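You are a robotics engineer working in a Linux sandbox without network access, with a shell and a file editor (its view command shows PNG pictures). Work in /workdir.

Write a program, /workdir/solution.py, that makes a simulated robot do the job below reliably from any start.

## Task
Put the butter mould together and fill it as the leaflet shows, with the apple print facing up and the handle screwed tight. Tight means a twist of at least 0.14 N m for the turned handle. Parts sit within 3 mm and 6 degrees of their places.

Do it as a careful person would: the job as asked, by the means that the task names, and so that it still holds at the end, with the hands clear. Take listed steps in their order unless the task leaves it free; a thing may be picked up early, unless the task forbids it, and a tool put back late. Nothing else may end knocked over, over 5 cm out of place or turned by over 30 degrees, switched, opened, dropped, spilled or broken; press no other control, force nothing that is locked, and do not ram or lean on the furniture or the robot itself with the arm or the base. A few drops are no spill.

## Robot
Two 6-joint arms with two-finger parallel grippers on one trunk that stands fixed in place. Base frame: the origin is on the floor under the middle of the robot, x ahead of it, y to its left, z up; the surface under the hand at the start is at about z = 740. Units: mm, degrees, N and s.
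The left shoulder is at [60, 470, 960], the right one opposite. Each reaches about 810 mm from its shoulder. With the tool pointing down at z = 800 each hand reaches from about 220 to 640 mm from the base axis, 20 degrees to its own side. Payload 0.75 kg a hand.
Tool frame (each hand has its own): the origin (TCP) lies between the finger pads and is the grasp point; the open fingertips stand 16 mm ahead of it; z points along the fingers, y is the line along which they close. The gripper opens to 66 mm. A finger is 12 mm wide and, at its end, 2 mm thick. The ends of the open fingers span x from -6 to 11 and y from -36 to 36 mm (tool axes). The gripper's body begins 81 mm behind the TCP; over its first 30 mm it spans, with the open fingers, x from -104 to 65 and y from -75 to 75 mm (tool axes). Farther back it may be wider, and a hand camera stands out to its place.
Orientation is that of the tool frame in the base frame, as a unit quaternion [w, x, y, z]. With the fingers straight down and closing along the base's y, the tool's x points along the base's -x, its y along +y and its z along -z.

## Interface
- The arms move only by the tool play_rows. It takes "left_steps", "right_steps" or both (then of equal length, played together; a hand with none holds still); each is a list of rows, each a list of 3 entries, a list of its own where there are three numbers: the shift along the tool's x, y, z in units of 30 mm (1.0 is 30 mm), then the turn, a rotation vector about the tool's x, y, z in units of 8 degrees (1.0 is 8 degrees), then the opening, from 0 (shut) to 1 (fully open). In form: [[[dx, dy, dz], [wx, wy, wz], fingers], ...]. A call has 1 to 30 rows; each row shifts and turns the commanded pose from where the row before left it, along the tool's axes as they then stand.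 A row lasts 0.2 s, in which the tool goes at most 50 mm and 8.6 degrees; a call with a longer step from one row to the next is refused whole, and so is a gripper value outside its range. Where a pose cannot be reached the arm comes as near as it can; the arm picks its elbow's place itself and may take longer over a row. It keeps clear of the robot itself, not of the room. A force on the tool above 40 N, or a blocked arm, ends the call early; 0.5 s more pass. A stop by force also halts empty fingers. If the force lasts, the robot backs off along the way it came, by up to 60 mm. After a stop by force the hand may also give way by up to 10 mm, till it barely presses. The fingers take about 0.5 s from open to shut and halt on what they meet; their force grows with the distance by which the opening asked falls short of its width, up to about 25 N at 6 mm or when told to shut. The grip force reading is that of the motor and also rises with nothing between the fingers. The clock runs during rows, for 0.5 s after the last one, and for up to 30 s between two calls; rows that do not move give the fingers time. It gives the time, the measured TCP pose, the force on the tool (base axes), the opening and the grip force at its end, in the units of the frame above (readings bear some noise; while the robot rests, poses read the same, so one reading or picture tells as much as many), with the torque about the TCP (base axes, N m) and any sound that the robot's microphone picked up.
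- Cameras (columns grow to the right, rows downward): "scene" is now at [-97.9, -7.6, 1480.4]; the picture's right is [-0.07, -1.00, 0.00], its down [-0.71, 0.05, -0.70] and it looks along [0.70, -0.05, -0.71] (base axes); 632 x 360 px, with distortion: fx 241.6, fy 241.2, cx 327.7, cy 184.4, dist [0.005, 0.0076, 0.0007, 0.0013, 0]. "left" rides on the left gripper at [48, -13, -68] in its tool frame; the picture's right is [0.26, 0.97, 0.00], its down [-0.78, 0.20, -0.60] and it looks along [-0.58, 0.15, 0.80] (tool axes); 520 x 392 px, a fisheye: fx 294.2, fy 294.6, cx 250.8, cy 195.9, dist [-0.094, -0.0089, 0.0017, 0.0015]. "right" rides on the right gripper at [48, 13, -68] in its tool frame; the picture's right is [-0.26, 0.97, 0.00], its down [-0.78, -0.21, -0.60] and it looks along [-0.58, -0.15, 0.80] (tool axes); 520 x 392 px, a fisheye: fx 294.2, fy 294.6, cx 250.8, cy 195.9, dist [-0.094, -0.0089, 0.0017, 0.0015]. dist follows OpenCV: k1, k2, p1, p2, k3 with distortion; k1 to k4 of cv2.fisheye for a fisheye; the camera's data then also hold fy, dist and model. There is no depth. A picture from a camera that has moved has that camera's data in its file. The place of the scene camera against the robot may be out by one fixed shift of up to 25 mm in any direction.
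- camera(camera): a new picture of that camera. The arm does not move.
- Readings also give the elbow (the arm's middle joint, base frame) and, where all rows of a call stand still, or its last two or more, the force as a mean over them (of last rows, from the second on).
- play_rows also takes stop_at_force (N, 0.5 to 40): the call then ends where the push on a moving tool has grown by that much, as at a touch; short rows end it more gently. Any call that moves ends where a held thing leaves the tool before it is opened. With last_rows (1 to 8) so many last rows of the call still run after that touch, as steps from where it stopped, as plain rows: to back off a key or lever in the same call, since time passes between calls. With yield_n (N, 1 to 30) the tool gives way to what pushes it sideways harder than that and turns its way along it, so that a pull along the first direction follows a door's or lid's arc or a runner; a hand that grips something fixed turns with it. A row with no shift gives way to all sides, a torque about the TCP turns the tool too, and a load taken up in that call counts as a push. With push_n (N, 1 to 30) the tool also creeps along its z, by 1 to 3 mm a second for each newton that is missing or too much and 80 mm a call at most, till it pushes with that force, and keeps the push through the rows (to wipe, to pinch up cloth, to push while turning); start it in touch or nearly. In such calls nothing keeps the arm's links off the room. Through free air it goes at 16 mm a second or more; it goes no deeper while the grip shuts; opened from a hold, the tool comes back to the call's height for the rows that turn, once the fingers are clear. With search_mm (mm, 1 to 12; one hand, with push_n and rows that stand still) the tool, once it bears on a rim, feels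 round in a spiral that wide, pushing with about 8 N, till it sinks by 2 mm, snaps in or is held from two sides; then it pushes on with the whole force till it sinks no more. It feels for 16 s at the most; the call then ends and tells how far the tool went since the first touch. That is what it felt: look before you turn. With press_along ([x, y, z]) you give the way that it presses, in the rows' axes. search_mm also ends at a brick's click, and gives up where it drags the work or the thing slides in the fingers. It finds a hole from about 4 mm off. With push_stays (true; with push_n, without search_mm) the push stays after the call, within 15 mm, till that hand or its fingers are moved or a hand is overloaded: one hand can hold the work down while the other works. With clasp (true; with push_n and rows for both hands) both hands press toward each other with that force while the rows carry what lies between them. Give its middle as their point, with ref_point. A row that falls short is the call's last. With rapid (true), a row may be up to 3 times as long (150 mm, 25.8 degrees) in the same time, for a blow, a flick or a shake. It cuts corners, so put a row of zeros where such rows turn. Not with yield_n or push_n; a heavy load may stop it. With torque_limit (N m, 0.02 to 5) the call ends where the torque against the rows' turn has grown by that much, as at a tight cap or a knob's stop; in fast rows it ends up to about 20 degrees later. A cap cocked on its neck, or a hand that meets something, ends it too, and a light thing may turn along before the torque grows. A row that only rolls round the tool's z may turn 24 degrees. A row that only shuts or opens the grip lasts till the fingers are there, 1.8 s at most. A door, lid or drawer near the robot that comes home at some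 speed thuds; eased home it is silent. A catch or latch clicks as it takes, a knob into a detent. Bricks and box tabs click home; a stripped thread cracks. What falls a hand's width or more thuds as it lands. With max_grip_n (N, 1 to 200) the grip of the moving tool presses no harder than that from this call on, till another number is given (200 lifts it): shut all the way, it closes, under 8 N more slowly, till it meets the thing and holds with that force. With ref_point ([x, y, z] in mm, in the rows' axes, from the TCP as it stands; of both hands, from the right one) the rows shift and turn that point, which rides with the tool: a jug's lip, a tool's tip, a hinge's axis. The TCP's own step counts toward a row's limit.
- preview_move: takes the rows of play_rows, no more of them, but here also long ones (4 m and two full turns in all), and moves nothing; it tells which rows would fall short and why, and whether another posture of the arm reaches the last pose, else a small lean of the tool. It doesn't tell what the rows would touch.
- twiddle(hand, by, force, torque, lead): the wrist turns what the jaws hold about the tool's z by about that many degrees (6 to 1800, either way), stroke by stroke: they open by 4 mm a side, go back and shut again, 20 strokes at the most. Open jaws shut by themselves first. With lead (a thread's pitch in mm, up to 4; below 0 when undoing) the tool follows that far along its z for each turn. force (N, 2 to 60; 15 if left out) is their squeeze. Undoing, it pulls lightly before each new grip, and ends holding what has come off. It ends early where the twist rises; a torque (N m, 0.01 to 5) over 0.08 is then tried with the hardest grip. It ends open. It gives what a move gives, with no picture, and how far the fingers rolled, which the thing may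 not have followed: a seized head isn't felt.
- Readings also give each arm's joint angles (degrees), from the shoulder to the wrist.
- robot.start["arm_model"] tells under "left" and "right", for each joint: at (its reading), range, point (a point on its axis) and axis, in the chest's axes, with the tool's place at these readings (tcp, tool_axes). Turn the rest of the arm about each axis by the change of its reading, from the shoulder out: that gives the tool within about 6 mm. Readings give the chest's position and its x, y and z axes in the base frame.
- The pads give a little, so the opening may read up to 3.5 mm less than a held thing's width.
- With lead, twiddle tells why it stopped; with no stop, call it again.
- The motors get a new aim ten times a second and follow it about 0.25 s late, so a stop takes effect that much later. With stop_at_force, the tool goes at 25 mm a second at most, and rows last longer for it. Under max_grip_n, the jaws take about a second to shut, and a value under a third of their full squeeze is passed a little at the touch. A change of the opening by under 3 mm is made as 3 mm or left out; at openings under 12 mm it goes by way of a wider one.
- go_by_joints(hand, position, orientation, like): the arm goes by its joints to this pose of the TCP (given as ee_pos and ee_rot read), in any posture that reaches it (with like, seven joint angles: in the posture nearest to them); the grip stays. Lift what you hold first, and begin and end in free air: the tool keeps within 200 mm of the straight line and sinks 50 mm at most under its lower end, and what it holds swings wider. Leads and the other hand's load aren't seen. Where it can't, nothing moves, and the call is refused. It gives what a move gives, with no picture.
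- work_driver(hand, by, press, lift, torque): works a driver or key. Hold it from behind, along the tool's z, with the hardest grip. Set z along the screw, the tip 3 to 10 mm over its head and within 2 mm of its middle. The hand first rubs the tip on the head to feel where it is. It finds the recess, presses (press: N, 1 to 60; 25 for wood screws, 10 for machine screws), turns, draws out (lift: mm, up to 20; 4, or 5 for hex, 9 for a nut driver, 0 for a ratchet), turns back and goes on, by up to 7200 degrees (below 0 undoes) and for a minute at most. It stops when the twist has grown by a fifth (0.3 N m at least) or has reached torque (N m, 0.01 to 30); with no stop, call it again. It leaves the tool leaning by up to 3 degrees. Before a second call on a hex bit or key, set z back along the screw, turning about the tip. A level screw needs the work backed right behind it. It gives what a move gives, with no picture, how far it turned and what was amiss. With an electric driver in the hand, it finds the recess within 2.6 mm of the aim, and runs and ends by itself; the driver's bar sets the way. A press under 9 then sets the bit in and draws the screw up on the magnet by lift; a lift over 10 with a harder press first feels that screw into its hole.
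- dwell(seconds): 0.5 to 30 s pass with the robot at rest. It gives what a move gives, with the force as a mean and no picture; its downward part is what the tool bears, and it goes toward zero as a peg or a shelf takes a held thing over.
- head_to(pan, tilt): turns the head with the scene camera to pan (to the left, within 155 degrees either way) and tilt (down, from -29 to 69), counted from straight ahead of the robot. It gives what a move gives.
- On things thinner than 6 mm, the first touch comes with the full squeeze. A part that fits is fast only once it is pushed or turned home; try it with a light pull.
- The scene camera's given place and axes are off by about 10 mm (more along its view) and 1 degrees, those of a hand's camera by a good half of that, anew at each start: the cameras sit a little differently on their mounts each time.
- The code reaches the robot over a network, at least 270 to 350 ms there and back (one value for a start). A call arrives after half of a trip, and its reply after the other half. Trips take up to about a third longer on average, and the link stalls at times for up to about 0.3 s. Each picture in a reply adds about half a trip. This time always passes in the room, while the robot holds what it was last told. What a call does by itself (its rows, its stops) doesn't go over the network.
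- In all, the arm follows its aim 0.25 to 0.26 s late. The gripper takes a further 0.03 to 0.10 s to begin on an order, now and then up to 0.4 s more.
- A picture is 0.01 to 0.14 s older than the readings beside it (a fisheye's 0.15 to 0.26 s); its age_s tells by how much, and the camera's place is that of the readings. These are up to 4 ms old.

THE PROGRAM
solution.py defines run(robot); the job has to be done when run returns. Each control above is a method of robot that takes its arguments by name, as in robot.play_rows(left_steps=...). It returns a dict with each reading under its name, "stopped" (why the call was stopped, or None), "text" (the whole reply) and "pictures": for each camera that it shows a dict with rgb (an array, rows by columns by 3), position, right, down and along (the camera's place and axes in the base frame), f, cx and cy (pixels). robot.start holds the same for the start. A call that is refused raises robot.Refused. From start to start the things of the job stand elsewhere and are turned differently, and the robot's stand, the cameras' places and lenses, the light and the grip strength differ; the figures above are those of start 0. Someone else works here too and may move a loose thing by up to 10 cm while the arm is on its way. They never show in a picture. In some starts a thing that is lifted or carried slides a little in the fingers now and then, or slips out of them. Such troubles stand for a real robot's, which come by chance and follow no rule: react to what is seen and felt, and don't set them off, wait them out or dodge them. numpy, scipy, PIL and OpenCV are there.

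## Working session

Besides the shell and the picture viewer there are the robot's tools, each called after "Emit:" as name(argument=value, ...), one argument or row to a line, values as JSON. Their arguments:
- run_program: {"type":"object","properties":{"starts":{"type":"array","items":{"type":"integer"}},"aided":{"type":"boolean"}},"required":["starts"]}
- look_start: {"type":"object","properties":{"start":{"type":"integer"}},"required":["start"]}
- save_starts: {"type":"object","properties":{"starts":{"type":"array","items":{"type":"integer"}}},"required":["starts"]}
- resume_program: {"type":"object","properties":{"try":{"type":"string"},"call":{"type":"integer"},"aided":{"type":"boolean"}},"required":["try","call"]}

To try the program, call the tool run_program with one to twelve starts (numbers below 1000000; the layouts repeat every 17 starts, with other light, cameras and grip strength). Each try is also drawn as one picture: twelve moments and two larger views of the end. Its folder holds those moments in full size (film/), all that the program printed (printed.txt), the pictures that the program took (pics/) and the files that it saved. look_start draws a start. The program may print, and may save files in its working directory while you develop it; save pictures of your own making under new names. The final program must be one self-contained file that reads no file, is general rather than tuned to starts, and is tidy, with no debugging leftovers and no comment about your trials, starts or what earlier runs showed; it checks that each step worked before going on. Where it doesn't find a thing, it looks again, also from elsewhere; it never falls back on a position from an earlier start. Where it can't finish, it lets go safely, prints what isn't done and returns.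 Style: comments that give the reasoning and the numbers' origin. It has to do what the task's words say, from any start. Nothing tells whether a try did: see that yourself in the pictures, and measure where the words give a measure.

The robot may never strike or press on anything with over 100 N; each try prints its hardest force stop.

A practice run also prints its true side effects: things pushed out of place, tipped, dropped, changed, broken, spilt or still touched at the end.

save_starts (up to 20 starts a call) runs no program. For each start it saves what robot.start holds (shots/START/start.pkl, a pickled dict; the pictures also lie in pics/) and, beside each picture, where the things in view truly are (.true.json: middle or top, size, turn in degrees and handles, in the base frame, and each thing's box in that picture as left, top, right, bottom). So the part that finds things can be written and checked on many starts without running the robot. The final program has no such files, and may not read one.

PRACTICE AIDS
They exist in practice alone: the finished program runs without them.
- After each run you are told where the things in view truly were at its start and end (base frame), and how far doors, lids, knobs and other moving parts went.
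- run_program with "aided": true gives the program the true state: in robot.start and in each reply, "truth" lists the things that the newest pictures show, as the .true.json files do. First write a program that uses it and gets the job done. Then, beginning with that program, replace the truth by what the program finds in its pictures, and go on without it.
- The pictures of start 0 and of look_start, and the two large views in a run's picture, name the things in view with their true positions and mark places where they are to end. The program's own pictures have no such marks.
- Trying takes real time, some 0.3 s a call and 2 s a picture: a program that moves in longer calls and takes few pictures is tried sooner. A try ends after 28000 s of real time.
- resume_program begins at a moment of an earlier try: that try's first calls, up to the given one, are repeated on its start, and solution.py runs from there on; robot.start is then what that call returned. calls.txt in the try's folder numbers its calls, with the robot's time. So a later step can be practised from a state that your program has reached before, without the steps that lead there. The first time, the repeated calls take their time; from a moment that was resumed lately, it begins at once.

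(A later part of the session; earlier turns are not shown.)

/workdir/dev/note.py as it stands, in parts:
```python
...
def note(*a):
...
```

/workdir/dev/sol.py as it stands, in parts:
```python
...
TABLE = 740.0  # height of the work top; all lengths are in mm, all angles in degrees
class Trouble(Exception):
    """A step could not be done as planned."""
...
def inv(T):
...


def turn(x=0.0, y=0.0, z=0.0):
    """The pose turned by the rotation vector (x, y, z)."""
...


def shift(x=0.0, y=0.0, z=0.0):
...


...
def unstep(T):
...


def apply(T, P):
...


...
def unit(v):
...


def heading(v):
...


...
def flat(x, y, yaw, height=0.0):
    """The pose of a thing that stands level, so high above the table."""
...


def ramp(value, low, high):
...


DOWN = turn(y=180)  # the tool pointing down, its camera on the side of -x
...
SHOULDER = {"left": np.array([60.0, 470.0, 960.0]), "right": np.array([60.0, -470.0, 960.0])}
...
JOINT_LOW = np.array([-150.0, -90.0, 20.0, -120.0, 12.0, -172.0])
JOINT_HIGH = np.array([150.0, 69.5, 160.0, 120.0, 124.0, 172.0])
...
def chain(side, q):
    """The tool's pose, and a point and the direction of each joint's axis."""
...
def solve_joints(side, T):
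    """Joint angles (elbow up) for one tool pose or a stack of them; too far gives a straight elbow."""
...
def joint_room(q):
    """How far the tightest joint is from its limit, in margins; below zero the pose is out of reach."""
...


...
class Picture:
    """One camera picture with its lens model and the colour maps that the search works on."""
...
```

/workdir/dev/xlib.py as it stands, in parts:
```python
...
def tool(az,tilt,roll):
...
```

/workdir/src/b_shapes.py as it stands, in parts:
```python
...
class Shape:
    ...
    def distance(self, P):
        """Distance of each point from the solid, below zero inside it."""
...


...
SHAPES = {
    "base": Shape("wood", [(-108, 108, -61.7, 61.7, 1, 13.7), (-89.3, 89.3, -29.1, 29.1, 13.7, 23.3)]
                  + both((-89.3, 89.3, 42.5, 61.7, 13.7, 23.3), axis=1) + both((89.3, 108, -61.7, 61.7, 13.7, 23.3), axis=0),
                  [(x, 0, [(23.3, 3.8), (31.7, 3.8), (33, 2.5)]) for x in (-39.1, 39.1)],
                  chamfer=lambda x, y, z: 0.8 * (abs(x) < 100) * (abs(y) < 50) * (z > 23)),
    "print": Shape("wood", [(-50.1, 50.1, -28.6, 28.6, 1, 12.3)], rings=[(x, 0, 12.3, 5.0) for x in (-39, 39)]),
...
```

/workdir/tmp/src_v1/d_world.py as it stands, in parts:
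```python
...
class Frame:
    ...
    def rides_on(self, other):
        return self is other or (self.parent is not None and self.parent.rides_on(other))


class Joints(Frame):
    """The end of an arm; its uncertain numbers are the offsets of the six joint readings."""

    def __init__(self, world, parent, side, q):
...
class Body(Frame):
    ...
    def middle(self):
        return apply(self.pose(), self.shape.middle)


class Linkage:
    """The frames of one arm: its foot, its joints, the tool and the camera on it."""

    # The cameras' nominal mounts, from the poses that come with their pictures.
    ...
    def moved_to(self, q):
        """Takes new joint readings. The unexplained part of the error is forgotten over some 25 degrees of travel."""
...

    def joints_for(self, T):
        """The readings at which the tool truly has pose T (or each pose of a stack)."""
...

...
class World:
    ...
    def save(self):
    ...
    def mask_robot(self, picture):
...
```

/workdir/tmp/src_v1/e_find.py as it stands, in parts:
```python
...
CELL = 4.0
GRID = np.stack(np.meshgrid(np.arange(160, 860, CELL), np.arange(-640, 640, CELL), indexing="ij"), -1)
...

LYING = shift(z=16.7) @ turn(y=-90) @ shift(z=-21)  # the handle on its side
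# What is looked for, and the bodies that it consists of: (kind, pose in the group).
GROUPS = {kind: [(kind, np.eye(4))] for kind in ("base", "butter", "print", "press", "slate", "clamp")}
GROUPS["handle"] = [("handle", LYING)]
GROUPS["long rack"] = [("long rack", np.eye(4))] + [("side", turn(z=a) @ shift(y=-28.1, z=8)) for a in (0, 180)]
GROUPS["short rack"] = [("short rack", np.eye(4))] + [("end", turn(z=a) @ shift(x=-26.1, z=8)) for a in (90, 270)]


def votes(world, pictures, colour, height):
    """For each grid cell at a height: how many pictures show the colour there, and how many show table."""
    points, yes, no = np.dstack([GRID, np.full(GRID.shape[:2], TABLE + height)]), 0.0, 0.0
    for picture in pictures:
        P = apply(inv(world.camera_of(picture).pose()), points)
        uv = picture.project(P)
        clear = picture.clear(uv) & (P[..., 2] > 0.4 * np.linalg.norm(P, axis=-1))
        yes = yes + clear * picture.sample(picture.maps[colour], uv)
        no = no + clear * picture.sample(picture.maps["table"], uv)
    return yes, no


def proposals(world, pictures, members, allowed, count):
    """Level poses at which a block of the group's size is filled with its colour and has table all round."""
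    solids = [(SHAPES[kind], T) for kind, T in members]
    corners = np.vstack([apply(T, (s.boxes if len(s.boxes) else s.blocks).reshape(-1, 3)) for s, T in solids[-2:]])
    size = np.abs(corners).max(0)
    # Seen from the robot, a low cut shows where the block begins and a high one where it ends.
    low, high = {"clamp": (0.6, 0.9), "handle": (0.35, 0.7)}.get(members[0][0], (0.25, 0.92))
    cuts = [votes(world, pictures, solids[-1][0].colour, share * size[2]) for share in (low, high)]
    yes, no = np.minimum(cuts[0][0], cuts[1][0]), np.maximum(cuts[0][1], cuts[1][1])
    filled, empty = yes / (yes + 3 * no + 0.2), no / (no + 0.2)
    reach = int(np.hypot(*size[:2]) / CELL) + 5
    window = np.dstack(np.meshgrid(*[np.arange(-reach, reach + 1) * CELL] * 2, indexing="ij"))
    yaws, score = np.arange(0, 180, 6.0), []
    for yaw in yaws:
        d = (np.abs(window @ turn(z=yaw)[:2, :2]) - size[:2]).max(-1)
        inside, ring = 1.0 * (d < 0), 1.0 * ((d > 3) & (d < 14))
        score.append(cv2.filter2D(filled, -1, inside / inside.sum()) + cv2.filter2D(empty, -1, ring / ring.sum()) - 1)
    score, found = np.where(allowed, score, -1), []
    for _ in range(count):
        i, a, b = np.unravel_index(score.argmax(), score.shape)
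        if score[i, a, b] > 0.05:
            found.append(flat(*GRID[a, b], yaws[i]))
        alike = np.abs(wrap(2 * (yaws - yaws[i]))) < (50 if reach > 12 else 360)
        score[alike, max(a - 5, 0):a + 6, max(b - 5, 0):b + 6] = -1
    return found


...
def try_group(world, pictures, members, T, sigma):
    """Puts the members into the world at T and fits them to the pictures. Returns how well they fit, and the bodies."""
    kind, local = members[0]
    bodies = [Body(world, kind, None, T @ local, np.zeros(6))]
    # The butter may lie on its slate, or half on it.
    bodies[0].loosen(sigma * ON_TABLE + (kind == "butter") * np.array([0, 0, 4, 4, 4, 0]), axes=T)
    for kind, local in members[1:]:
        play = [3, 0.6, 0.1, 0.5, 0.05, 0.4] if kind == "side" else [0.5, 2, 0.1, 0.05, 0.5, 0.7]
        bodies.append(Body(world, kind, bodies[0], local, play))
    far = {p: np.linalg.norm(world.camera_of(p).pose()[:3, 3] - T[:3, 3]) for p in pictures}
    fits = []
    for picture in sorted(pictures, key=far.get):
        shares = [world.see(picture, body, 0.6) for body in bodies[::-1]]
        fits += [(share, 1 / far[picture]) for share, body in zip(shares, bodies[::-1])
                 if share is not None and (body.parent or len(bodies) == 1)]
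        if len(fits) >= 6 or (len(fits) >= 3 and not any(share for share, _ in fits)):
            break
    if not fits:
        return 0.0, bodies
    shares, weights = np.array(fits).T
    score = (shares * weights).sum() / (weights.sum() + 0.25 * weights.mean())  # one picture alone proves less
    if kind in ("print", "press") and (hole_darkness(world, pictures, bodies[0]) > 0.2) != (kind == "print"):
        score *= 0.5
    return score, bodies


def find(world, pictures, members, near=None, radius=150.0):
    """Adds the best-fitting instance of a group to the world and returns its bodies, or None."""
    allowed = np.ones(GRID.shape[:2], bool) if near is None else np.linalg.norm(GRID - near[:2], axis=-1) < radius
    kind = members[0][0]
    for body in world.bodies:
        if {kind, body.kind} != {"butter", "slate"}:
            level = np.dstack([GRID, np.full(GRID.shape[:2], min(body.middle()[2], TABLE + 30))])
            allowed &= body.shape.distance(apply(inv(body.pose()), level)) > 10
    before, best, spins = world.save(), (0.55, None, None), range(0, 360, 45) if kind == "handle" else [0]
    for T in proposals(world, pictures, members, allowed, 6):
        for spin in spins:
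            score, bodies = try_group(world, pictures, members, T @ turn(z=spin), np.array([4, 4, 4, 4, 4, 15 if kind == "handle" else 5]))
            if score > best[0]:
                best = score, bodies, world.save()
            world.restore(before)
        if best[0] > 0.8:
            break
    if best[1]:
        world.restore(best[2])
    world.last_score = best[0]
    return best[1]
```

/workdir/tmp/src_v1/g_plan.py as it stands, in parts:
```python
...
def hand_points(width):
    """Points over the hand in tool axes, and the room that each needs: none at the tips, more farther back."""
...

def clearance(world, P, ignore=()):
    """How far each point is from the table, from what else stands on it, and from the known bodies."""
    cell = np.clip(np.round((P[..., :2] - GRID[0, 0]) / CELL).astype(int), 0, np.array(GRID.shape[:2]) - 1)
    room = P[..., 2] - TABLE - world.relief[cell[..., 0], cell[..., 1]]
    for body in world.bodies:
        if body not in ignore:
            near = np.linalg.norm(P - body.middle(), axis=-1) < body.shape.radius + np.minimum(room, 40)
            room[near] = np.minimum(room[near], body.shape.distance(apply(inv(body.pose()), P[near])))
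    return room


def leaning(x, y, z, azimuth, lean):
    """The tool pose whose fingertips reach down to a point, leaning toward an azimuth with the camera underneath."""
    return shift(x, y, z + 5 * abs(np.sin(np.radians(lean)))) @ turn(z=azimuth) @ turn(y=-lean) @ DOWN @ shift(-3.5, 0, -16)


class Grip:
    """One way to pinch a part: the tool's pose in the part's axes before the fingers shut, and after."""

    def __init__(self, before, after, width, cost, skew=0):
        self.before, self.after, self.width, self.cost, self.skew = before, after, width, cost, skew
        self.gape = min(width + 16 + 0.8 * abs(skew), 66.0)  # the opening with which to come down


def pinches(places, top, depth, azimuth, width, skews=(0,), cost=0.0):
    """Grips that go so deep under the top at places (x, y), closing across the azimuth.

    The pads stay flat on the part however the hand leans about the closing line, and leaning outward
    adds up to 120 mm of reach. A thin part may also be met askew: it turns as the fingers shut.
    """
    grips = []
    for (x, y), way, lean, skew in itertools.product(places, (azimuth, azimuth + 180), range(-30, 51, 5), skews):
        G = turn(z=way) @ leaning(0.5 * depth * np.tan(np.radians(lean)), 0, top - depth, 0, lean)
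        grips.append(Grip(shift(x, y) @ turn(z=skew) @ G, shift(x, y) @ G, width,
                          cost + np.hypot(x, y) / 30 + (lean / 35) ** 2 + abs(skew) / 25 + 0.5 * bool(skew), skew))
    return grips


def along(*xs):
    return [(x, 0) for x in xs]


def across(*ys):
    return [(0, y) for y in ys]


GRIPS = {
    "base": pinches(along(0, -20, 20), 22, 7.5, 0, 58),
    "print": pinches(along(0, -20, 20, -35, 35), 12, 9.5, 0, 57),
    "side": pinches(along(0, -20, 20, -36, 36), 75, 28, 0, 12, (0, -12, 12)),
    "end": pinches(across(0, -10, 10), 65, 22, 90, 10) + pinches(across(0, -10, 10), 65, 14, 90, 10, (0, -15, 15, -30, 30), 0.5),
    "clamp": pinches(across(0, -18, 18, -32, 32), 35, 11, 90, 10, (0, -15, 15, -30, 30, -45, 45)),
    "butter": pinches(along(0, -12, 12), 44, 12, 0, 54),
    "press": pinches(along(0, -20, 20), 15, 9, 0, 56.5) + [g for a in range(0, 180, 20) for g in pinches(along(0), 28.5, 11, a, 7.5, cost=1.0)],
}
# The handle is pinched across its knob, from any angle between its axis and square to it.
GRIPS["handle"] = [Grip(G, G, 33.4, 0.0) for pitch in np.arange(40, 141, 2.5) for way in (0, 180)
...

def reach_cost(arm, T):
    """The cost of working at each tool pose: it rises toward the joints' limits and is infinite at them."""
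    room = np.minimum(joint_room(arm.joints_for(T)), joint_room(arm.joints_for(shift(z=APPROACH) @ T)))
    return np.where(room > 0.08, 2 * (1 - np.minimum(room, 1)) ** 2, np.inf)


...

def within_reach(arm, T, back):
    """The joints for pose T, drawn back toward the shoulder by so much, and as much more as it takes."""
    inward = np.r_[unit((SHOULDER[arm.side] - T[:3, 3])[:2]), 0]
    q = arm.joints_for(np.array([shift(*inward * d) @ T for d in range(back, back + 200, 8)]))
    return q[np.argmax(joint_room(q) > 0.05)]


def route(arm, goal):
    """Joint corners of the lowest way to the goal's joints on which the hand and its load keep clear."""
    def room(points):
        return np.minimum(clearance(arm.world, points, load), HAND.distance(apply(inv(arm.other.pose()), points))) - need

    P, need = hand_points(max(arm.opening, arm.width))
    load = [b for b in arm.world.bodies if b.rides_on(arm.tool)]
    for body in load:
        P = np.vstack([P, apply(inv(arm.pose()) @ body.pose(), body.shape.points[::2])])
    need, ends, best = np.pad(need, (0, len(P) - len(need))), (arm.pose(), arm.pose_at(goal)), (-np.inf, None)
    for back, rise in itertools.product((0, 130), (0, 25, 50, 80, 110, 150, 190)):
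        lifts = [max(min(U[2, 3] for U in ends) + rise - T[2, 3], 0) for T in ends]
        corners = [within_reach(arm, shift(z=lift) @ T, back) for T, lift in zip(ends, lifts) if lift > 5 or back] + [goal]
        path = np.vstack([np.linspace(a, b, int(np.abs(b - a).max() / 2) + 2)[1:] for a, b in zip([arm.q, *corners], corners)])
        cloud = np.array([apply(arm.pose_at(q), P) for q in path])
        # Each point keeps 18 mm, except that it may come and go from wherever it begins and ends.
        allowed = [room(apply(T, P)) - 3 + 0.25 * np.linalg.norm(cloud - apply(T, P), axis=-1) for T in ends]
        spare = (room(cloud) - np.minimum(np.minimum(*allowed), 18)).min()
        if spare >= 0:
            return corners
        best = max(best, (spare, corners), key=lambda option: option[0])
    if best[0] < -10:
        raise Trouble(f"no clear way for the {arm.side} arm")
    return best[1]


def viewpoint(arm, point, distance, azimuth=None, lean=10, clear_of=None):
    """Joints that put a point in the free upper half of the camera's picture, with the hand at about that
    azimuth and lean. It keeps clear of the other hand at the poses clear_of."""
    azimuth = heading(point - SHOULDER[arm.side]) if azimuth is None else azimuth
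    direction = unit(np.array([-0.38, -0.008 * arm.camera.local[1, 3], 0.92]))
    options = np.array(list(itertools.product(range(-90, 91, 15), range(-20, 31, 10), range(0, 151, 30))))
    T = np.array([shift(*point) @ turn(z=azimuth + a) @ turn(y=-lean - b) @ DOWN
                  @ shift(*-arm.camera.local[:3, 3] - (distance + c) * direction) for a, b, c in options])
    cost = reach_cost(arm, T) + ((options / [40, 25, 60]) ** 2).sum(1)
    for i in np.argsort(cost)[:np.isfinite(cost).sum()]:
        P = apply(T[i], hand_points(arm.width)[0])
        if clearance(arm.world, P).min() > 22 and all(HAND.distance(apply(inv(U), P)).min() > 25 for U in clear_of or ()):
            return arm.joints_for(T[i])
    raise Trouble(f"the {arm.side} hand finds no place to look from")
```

```bash
cd /workdir && cat > src/f_arm.py <<'E'
# -------------------------------------------------------------------- motion

def read_pose(reply, side):
    w, x, y, z = reply[side + "_ee_rot"]
    return pose(Rotation.from_quat([x, y, z, w]).as_matrix(), reply[side + "_ee_pos"])


def between(A, B, n):
    """n poses on the straight way from A to B, the last one B."""
    turning = unstep(inv(A) @ B)[3:]
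    return np.array([pose((A @ turn(*turning * t))[:3, :3], A[:3, 3] + t * (B - A)[:3, 3]) for t in np.arange(1, n + 1) / n])


class Arm(Linkage):
    """Drives one arm to true poses.

    Friction lets each joint rest anywhere within a band round its command, which is up to 10 mm at
    the tool. A shake of the command as wide as that band hardly moves the arm but takes it to the
    band's middle, to about 0.4 mm. From where it then rests, the command is counted anew.
    """

    BAND = np.array([0.3, 0.9, 0.9, 0.6, 0.6, 0.6])
    PHASE = np.array([1, 0, 2, 3, 0, 1])  # in rows, four to a shake; chosen so that the joints do not add up
    SAG = np.array([0.0, -0.4, 0.0, 0.0, 0.0, 0.0])  # what the command has to add against the arm's weight

    def __init__(self, world, robot, side):
        self.robot, self.command = robot, read_pose(robot.start, side)
        super().__init__(world, side, solve_joints(side, self.command))
        self.opening, self.width = 66.0, robot.start[side + "_gripper_width"]
        self.parked, self.held, self.grip = False, None, None

    def pose(self):
        return self.tool.pose()

    def call(self, control, **options):
        """Runs one of the robot's controls. Returns why it ended early, if it did."""
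        reply = getattr(self.robot, control)(**options)
        for arm in self.world.arms:
            arm.moved_to(solve_joints(arm.side, read_pose(reply, arm.side)))
            arm.width = reply[arm.side + "_gripper_width"]
        self.reply = reply
        why = reply["stopped"] or next((key for key in reply if "out of reach" in key), None)
        if why:
            self.command = read_pose(reply, self.side)
        return why

    def play(self, commands, **options):
        """Plays a list of commanded poses as rows."""
        rows = []
        for target in commands:
            v = unstep(inv(self.command) @ target)
            n = int(max(np.linalg.norm(v[:3]) / 48, np.linalg.norm(v[3:]) / 8.4)) + 1  # a row's limits
            for T in between(self.command, target, n):
                v, self.command = unstep(inv(self.command) @ T), T
                rows.append([(v[:3] / 30).tolist(), (v[3:] / 8).tolist(), self.opening / 66])
        for i in range(0, len(rows), 30):
            why = self.call("play_rows", **{self.side + "_steps": rows[i:i + 30]}, **options)
            if why:
                raise Trouble(why)

    def follow(self, path):
        self.play([chain(self.side, q)[0] for q in np.clip(path + self.SAG, JOINT_LOW - 4, JOINT_HIGH + 0.3)])

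    def sweep(self, corners, pace=30.0):
        """Goes through joint readings at an even pace (mm a row), easing in and out, since jerks read as forces."""
        corners = [self.q, *corners]
        fine = np.vstack([[self.q]] + [np.linspace(a, b, 13)[1:] for a, b in zip(corners, corners[1:])])
        tips = np.array([chain(self.side, q)[0][:3, 3] for q in fine])
        rows = np.maximum(np.linalg.norm(np.diff(tips, axis=0), axis=1) / pace,
                          (np.abs(np.diff(fine, axis=0)) / [4, 4, 4, 6, 6, 7]).max(1))
        rows = np.r_[0, np.cumsum(rows + 1e-9)]
        n = int(rows[-1]) + 3
        ease = np.minimum(np.minimum(np.arange(1, n + 1), np.arange(n, 0, -1)), 2.5)
        path = np.array([np.interp(np.cumsum(ease) / ease.sum() * rows[-1], rows, c) for c in fine.T]).T
        self.follow(path + 0.7 * self.BAND * np.clip(np.diff(path, axis=0, prepend=[self.q]) * 5, -1, 1))

    def line(self, T, pace=4.0, start=None):
        """Goes straight to a true pose, so many mm a row, under a shake that dies away there."""
        start = self.pose() if start is None else start
        v = unstep(inv(start) @ T)
        poses = between(start, T, int(max(np.linalg.norm(v[:3]) / pace, np.linalg.norm(v[3:]) / (0.5 * pace))) + 2)
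        path = self.joints_for(np.array([*poses, *[T] * 10]))
        if joint_room(path).min() < -0.1:
            raise Trouble(f"the {self.side} arm cannot reach")
        k = np.arange(len(path))[:, None]
        self.follow(path + self.BAND * np.minimum((len(path) - 1 - k) / 12, 1) * np.cos((k + self.PHASE) * np.pi / 2))

    def settle(self, T, within=1.5, tries=3):
        """Goes straight to a pose in free air and corrects until it is that near (twice as much in height)."""
        for _ in range(tries):
            self.line(T)
            # Four fifths of what lacks are made up for; the rest is the shake's own scatter.
            self.command = between(self.command, chain(self.side, self.q + self.SAG)[0], 5)[3]
            if np.linalg.norm((self.pose() - T)[:3, 3] * [1, 1, 0.5]) < within:
                break

    def feel_in(self, force, width):
        """Presses down and feels round in a spiral until the held part sinks into its place."""
        why = self.call("play_rows", **{self.side + "_steps": [[[0, 0, 0], [0, 0, 0], self.opening / 66]] * 5},
                        push_n=force, search_mm=width, press_along=(-self.command[2, :3]).tolist())
        note("feel", why)
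        self.command = read_pose(self.reply, self.side)

    def set_opening(self, width, **options):
        self.opening = float(np.clip(width, 0, 66))
        self.play([self.command] * 3, **options)

    def picture(self, mask=True):
        picture = Picture(self.robot.camera(camera=self.side)["pictures"][self.side], self)
        if mask:
            self.world.mask_robot(picture)
        return picture


E
python - <<'E'
p='/workdir/src/g_plan.py';s=open(p).read()
old=s[s.index('def clearance'):s.index('def leaning')]
s=s.replace(old,'''def clearance(world, P, ignore=()):
    """How far each point is from the table, from what stands on it, and from the robot's trunk and shoulders."""
    x, y, z = np.moveaxis(P, -1, 0)
    room = np.min([z - TABLE - world.relief[cells(P)], np.maximum(x - 175, z - 832), np.hypot(x - 60, abs(y) - 470) - 115], 0)
    for body in world.bodies:
        if body not in ignore:
            near = np.linalg.norm(P - body.middle(), axis=-1) < body.shape.radius + np.minimum(room, 40)
            room[near] = np.minimum(room[near], body.shape.distance(apply(inv(body.pose()), P[near])))
    return room


def gaps(body, poses, others):
    """Seen from above, how far the body and its riders keep from the others at each of the poses; -1 off the table."""
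    taken = np.zeros(GRID.shape[:2], np.uint8)
    for other in others:
        if not other.rides_on(body):
            cv2.fillConvexPoly(taken, cv2.convexHull(np.int32(cells(apply(other.pose(), other.shape.points))[::-1]).T.copy()), 1)
    room = np.where(body.world.free, CELL * cv2.distanceTransform(1 - taken, cv2.DIST_L2, 3).clip(0, 50), -1)
    P = np.vstack([apply(inv(body.pose()) @ b.pose(), np.vstack([b.shape.points[::3], b.shape.skin[::3]])) for b in body.group()])
    return room[cells(P @ poses[:, :3, :3].transpose(0, 2, 1) + poses[:, None, :3, 3])].min(1)


''')
old=s[s.index('class Grip'):s.index('def reach_cost')]
s=s.replace(old,'''class Grip:
    """One way to pinch a part: the tool's pose in the part's axes before the fingers shut, and after."""

    def __init__(self, before, after, width, cost, skew=0):
        self.before, self.after, self.width, self.cost, self.skew = before, after, width, cost, skew
        self.gape = width and min(width + 16 + 0.8 * abs(skew), 66.0)  # the opening with which to come down


def pinches(places, top, depth, azimuth, width, skews=(0,), cost=0.0, roll=0):
    """Grips that go so deep under the top at places (x, y), closing across the azimuth.

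    The pads stay flat on the part however the hand leans about the closing line, and leaning outward
    adds up to 120 mm of reach. A part may also be met askew or rolled: it turns as the fingers shut.
    """
    grips = []
    for (x, y), way, lean, skew in itertools.product(places, (azimuth, azimuth + 180), range(-30, 51, 5), skews):
        place = shift(x, y, top - depth) @ turn(z=way)
        G = leaning(0.5 * depth * np.tan(np.radians(lean)), 0, 0, 0, lean)
        grips.append(Grip(place @ turn(z=skew) @ turn(x=roll) @ G, place @ G, width,
                          cost + np.hypot(x, y) / 30 + (lean / 35) ** 2 + abs(skew) / 25 + 0.5 * bool(skew), skew))
    return grips


def pinches_round(places, top, depth, width, cost):
    """Grips from all sides, for a peg; without a width, the shut fingers are set on the places."""
    return [g for azimuth in range(0, 180, 15) for g in pinches(places, top, depth, azimuth, width, cost=cost)]


def knob_pinches(pitches, skews=(0,)):
    """Grips across the handle's knob; the pitch is the angle between the hand and the handle's axis."""
    return [Grip(shift(z=29.5) @ turn(x=skew) @ G, shift(z=29.5) @ G, 33.4, abs(skew) / 25, skew)
            for pitch, way, skew in itertools.product(pitches, (0, 180), skews)
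            for G in [turn(y=pitch) @ turn(z=way) @ DOWN @ shift(-3, 0, -6)]]


def along(*xs):
    return [(x, 0) for x in xs]


def across(*ys):
    return [(0, y) for y in ys]


# Grips that carry a part. The base is taken by the ridge between its slots.
GRIPS = {
    "base": pinches(along(0, -20, 20), 23.5, 7.5, 0, 58),
    "print": pinches(along(0, -20, 20, -35, 35), 12, 9.5, 0, 57)
    + [g for roll in (-4, 4) for g in pinches(along(0, -20, 20, -35, 35), 12, 8.5, 0, 57, cost=1.5, roll=roll)],
    "side": pinches(along(0, -20, 20, -36, 36), 76, 28, 0, 12, (0, -12, 12)),
    "end": pinches(across(0, -10, 10), 66, 22, 90, 10) + pinches(across(0, -10, 10), 66, 14, 90, 10, (0, -15, 15), 0.5),
    "clamp": pinches(across(0, -18, 18, -32, 32), 37, 10.5, 90, 10, (0, -15, 15, -30, 30, -45, 45)),
    "butter": pinches(along(0, -12, 12), 44, 12, 0, 54),
    "press": pinches(along(0, -20, 20), 16, 8.5, 0, 56.5) + pinches_round(along(0), 30, 11, 7.5, 1.5),
    "handle": knob_pinches(np.arange(40, 141, 2.5)),
}
# Holds that are only good for sliding a thing along the table. The print board is hooked by a hole.
SLIDING_GRIPS = {
    "base": pinches(along(-60, 60, -78, 78), 23.5, 7.5, 0, 58) + pinches_round(along(-39, 39), 33, 7, 7.5, 1.0),
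    "print": pinches_round(along(-39, 39), 12.8, 0, 0, 0.0),
    "end": pinches(across(0, -10, 10), 66, 14, 90, 10, (-25, 25), 0.5),
    "handle": knob_pinches(np.arange(40, 141, 5), (-20, 20, -35, 35, -50, 50)),
}
SCREWING_GRIPS = [Grip(G, G, 33.4, 0.0) for way in range(0, 360, 15) for G in [shift(z=29.5) @ turn(z=way) @ DOWN]]
APPROACH = 45.0  # a grip or a seat is come to from this far above


''')
s=s.replace('''def within_reach(''','''def onward_cost(arms, grips, starts, goals):
    """For each of the starts, the cost of the best transfer to one of the goals, by reach alone."""
    before, after, cost = (np.array([getattr(g, name) for g in grips]) for name in ("before", "after", "cost"))
    best = np.full(len(starts), np.inf)
    for arm in arms:
        there = cost + reach_cost(arm, goals[:, None] @ after).min(0)
        for i in np.argsort(there)[:min(np.isfinite(there).sum(), 150)]:
            best = np.minimum(best, there[i] + reach_cost(arm, starts @ before[i]))
    return best


def within_reach(''')
s=s.replace('''    """The joints for pose T, drawn back toward the shoulder by so much, and as much more as it takes."""
    inward = np.r_[unit((SHOULDER[arm.side] - T[:3, 3])[:2]), 0]
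    q = arm.joints_for(np.array([shift(*inward * d) @ T for d in range(back, back + 200, 8)]))
''','''    """The joints for pose T, drawn back toward the shoulder by so much (to no nearer than 420 mm), and
    as much more as it takes."""
    inward = (SHOULDER[arm.side] - T[:3, 3]) * [1, 1, 0]
    back = np.clip(np.linalg.norm(inward) - 420, 0, back)
    q = arm.joints_for(np.array([shift(*unit(inward) * d) @ T for d in np.arange(back, back + 200, 8)]))
''')
s=s.replace('''    load = [b for b in arm.world.bodies if b.rides_on(arm.tool)]
''','''    load = arm.tool.group()
''')
old=s[s.index('def viewpoint'):]
s=s.replace(old,'''def viewpoint(arm, point, distance, swing=0):
    """Joints that put a point in the free upper half of the camera's picture, the hand swung by about so much."""
    azimuth = heading(point - SHOULDER[arm.side]) + swing
    direction = unit(np.array([-0.38, -0.008 * arm.camera.local[1, 3], 0.92]))
    options = np.array(list(itertools.product(range(-90, 91, 15), range(-20, 31, 10), range(0, 151, 30))))
    T = np.array([shift(*point) @ turn(z=azimuth + a) @ turn(y=-10 - b) @ DOWN
                  @ shift(*-arm.camera.local[:3, 3] - (distance + c) * direction) for a, b, c in options])
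    cost = reach_cost(arm, T) + ((options / [40, 25, 60]) ** 2).sum(1) + ramp(arm.joints_for(T)[:, 2], 125, 150) * 3
    for i in np.argsort(cost)[:np.isfinite(cost).sum()]:
        if clearance(arm.world, apply(T[i], hand_points(arm.width)[0])).min() > 35:
            return arm.joints_for(T[i])
    raise Trouble(f"the {arm.side} hand finds no place to look from")


''')
open(p,'w').write(s)

p='/workdir/src/d_world.py';s=open(p).read()
s=s.replace('''        return self is other or (self.parent is not None and self.parent.rides_on(other))
''','''        return self is other or (self.parent is not None and self.parent.rides_on(other))

    def group(self):
        """The bodies that move with this frame, itself first if it is one."""
        return sorted((b for b in self.world.bodies if b.rides_on(self)), key=lambda b: b is not self)
''')
s=s.replace('''        return apply(self.pose(), self.shape.middle)
''','''        return apply(self.pose(), self.shape.middle)

    def root(self):
        """The rack or the base that this body stands in; else the body itself."""
        return self.parent if isinstance(self.parent, Body) else self
''')
open(p,'w').write(s)

p='/workdir/src/e_find.py';s=open(p).read()
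old=s[s.index('LYING = '):s.index('def votes')]
s=s.replace(old,'''LYING = shift(z=16.7) @ turn(y=-90) @ shift(z=-21)  # the handle on its side
COUNTS = {"base": 1, "side": 2, "end": 2, "butter": 1, "print": 1, "press": 1, "clamp": 2, "handle": 1}
RACK_SLOTS = {"side": ("long rack", [turn(z=a) @ shift(y=-28.2, z=8) for a in (0, 180)]),
              "end": ("short rack", [turn(z=a) @ shift(x=-26.3, z=8) for a in (90, 270)])}


def guises(kind, count):
    """The ways in which so many parts of a kind may be met. Each is a group: a list of (kind, pose in the group)."""
    groups = [[(kind, LYING)]] if kind == "handle" else []
    if kind in RACK_SLOTS:
        name, slots = RACK_SLOTS[kind]
        groups.append([(name, np.eye(4))] + [(kind, T) for T in slots[:count]])
    return groups + [[(kind, np.eye(4))]]


def cells(P):
    """The grid cells under points, as an index."""
    i = np.clip(np.round((P[..., :2] - GRID[0, 0]) / CELL).astype(int), 0, np.array(GRID.shape[:2]) - 1)
    return i[..., 0], i[..., 1]


''')
s=s.replace('''    solids = [(SHAPES[kind], T) for kind, T in members]
    corners = np.vstack([apply(T, (s.boxes if len(s.boxes) else s.blocks).reshape(-1, 3)) for s, T in solids[-2:]])
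    size = np.abs(corners).max(0)
''','''    solids = [(SHAPES[kind], T) for kind, T in (members[1:] if "rack" in members[0][0] else members[:1])]
    corners = np.vstack([apply(T, (s.boxes if len(s.boxes) else s.blocks).reshape(-1, 3)) for s, T in solids])
    centre = (corners.min(0) + corners.max(0)) / 2 * [1, 1, 0]
    size = corners.max(0) - centre
    # The block looks the same from several sides; the group may not.
    spins = range(0, 360, 45) if members[0][1] is LYING else (0, 180) if len(members) == 2 or len(members) > 3 else (0,)
    spins = (0, 180) if members[0][0] == "base" and len(members) > 1 else spins
''')
s=s.replace('''            found.append(flat(*GRID[a, b], yaws[i]))
''','''            found.append([flat(*GRID[a, b], yaws[i] + spin) @ shift(*-centre) for spin in spins])
''')
s=s.replace('''        play = [3, 0.6, 0.1, 0.5, 0.05, 0.4] if kind == "side" else [0.5, 2, 0.1, 0.05, 0.5, 0.7]
        bodies.append(Body(world, kind, bodies[0], local, play))
''','''        bodies.append(Body(world, kind, bodies[0], local, PLAY[bodies[0].kind]))
''')
s=s.replace('''                 if share is not None and (body.parent or len(bodies) == 1)]''','''                 if share is not None and "rack" not in body.kind]''')
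s=s.replace('''

def guises(''','''
# How far a part may be off its place in what holds it.
PLAY = {"long rack": [3, 0.6, 0.1, 0.5, 0.05, 0.4], "short rack": [0.5, 2, 0.1, 0.05, 0.5, 0.7], "base": [0.4] * 6}


def guises(''').replace(']}\n\n# How far a part',']}\n# How far a part').replace('])}\n\n# How far','])}\n# How far')
s=s.replace('''    before, best, spins = world.save(), (0.55, None, None), range(0, 360, 45) if kind == "handle" else [0]
    for T in proposals(world, pictures, members, allowed, 6):
        for spin in spins:
            score, bodies = try_group(world, pictures, members, T @ turn(z=spin), np.array([4, 4, 4, 4, 4, 15 if kind == "handle" else 5]))
''','''    before, best = world.save(), (0.55, None, None)
    for poses in proposals(world, pictures, members, allowed, 6):
        for T in poses:
            score, bodies = try_group(world, pictures, members, T, np.array([4, 4, 4, 4, 4, 15 if kind == "handle" else 5]))
''')
s=s.replace('''    world.last_score = best[0]
''','''    note("find", [k for k, _ in members], best[1] and best[0], best[1] and best[1][0].middle())
''')
s=s.replace('''    spins = range(0, 360, 45) if members[0][1] is LYING else (0, 180) if len(members) == 2 or len(members) > 3 else (0,)
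    spins = (0, 180) if members[0][0] == "base" and len(members) > 1 else spins
''','''    lopsided = np.abs(sum(T[:2, 3] for _, T in members)).max() > 10
    spins = range(0, 360, 45) if members[0][1] is LYING else (0, 180) if lopsided else (0,)
''')
open(p,'w').write(s)
E
```

```text
(no output)
```

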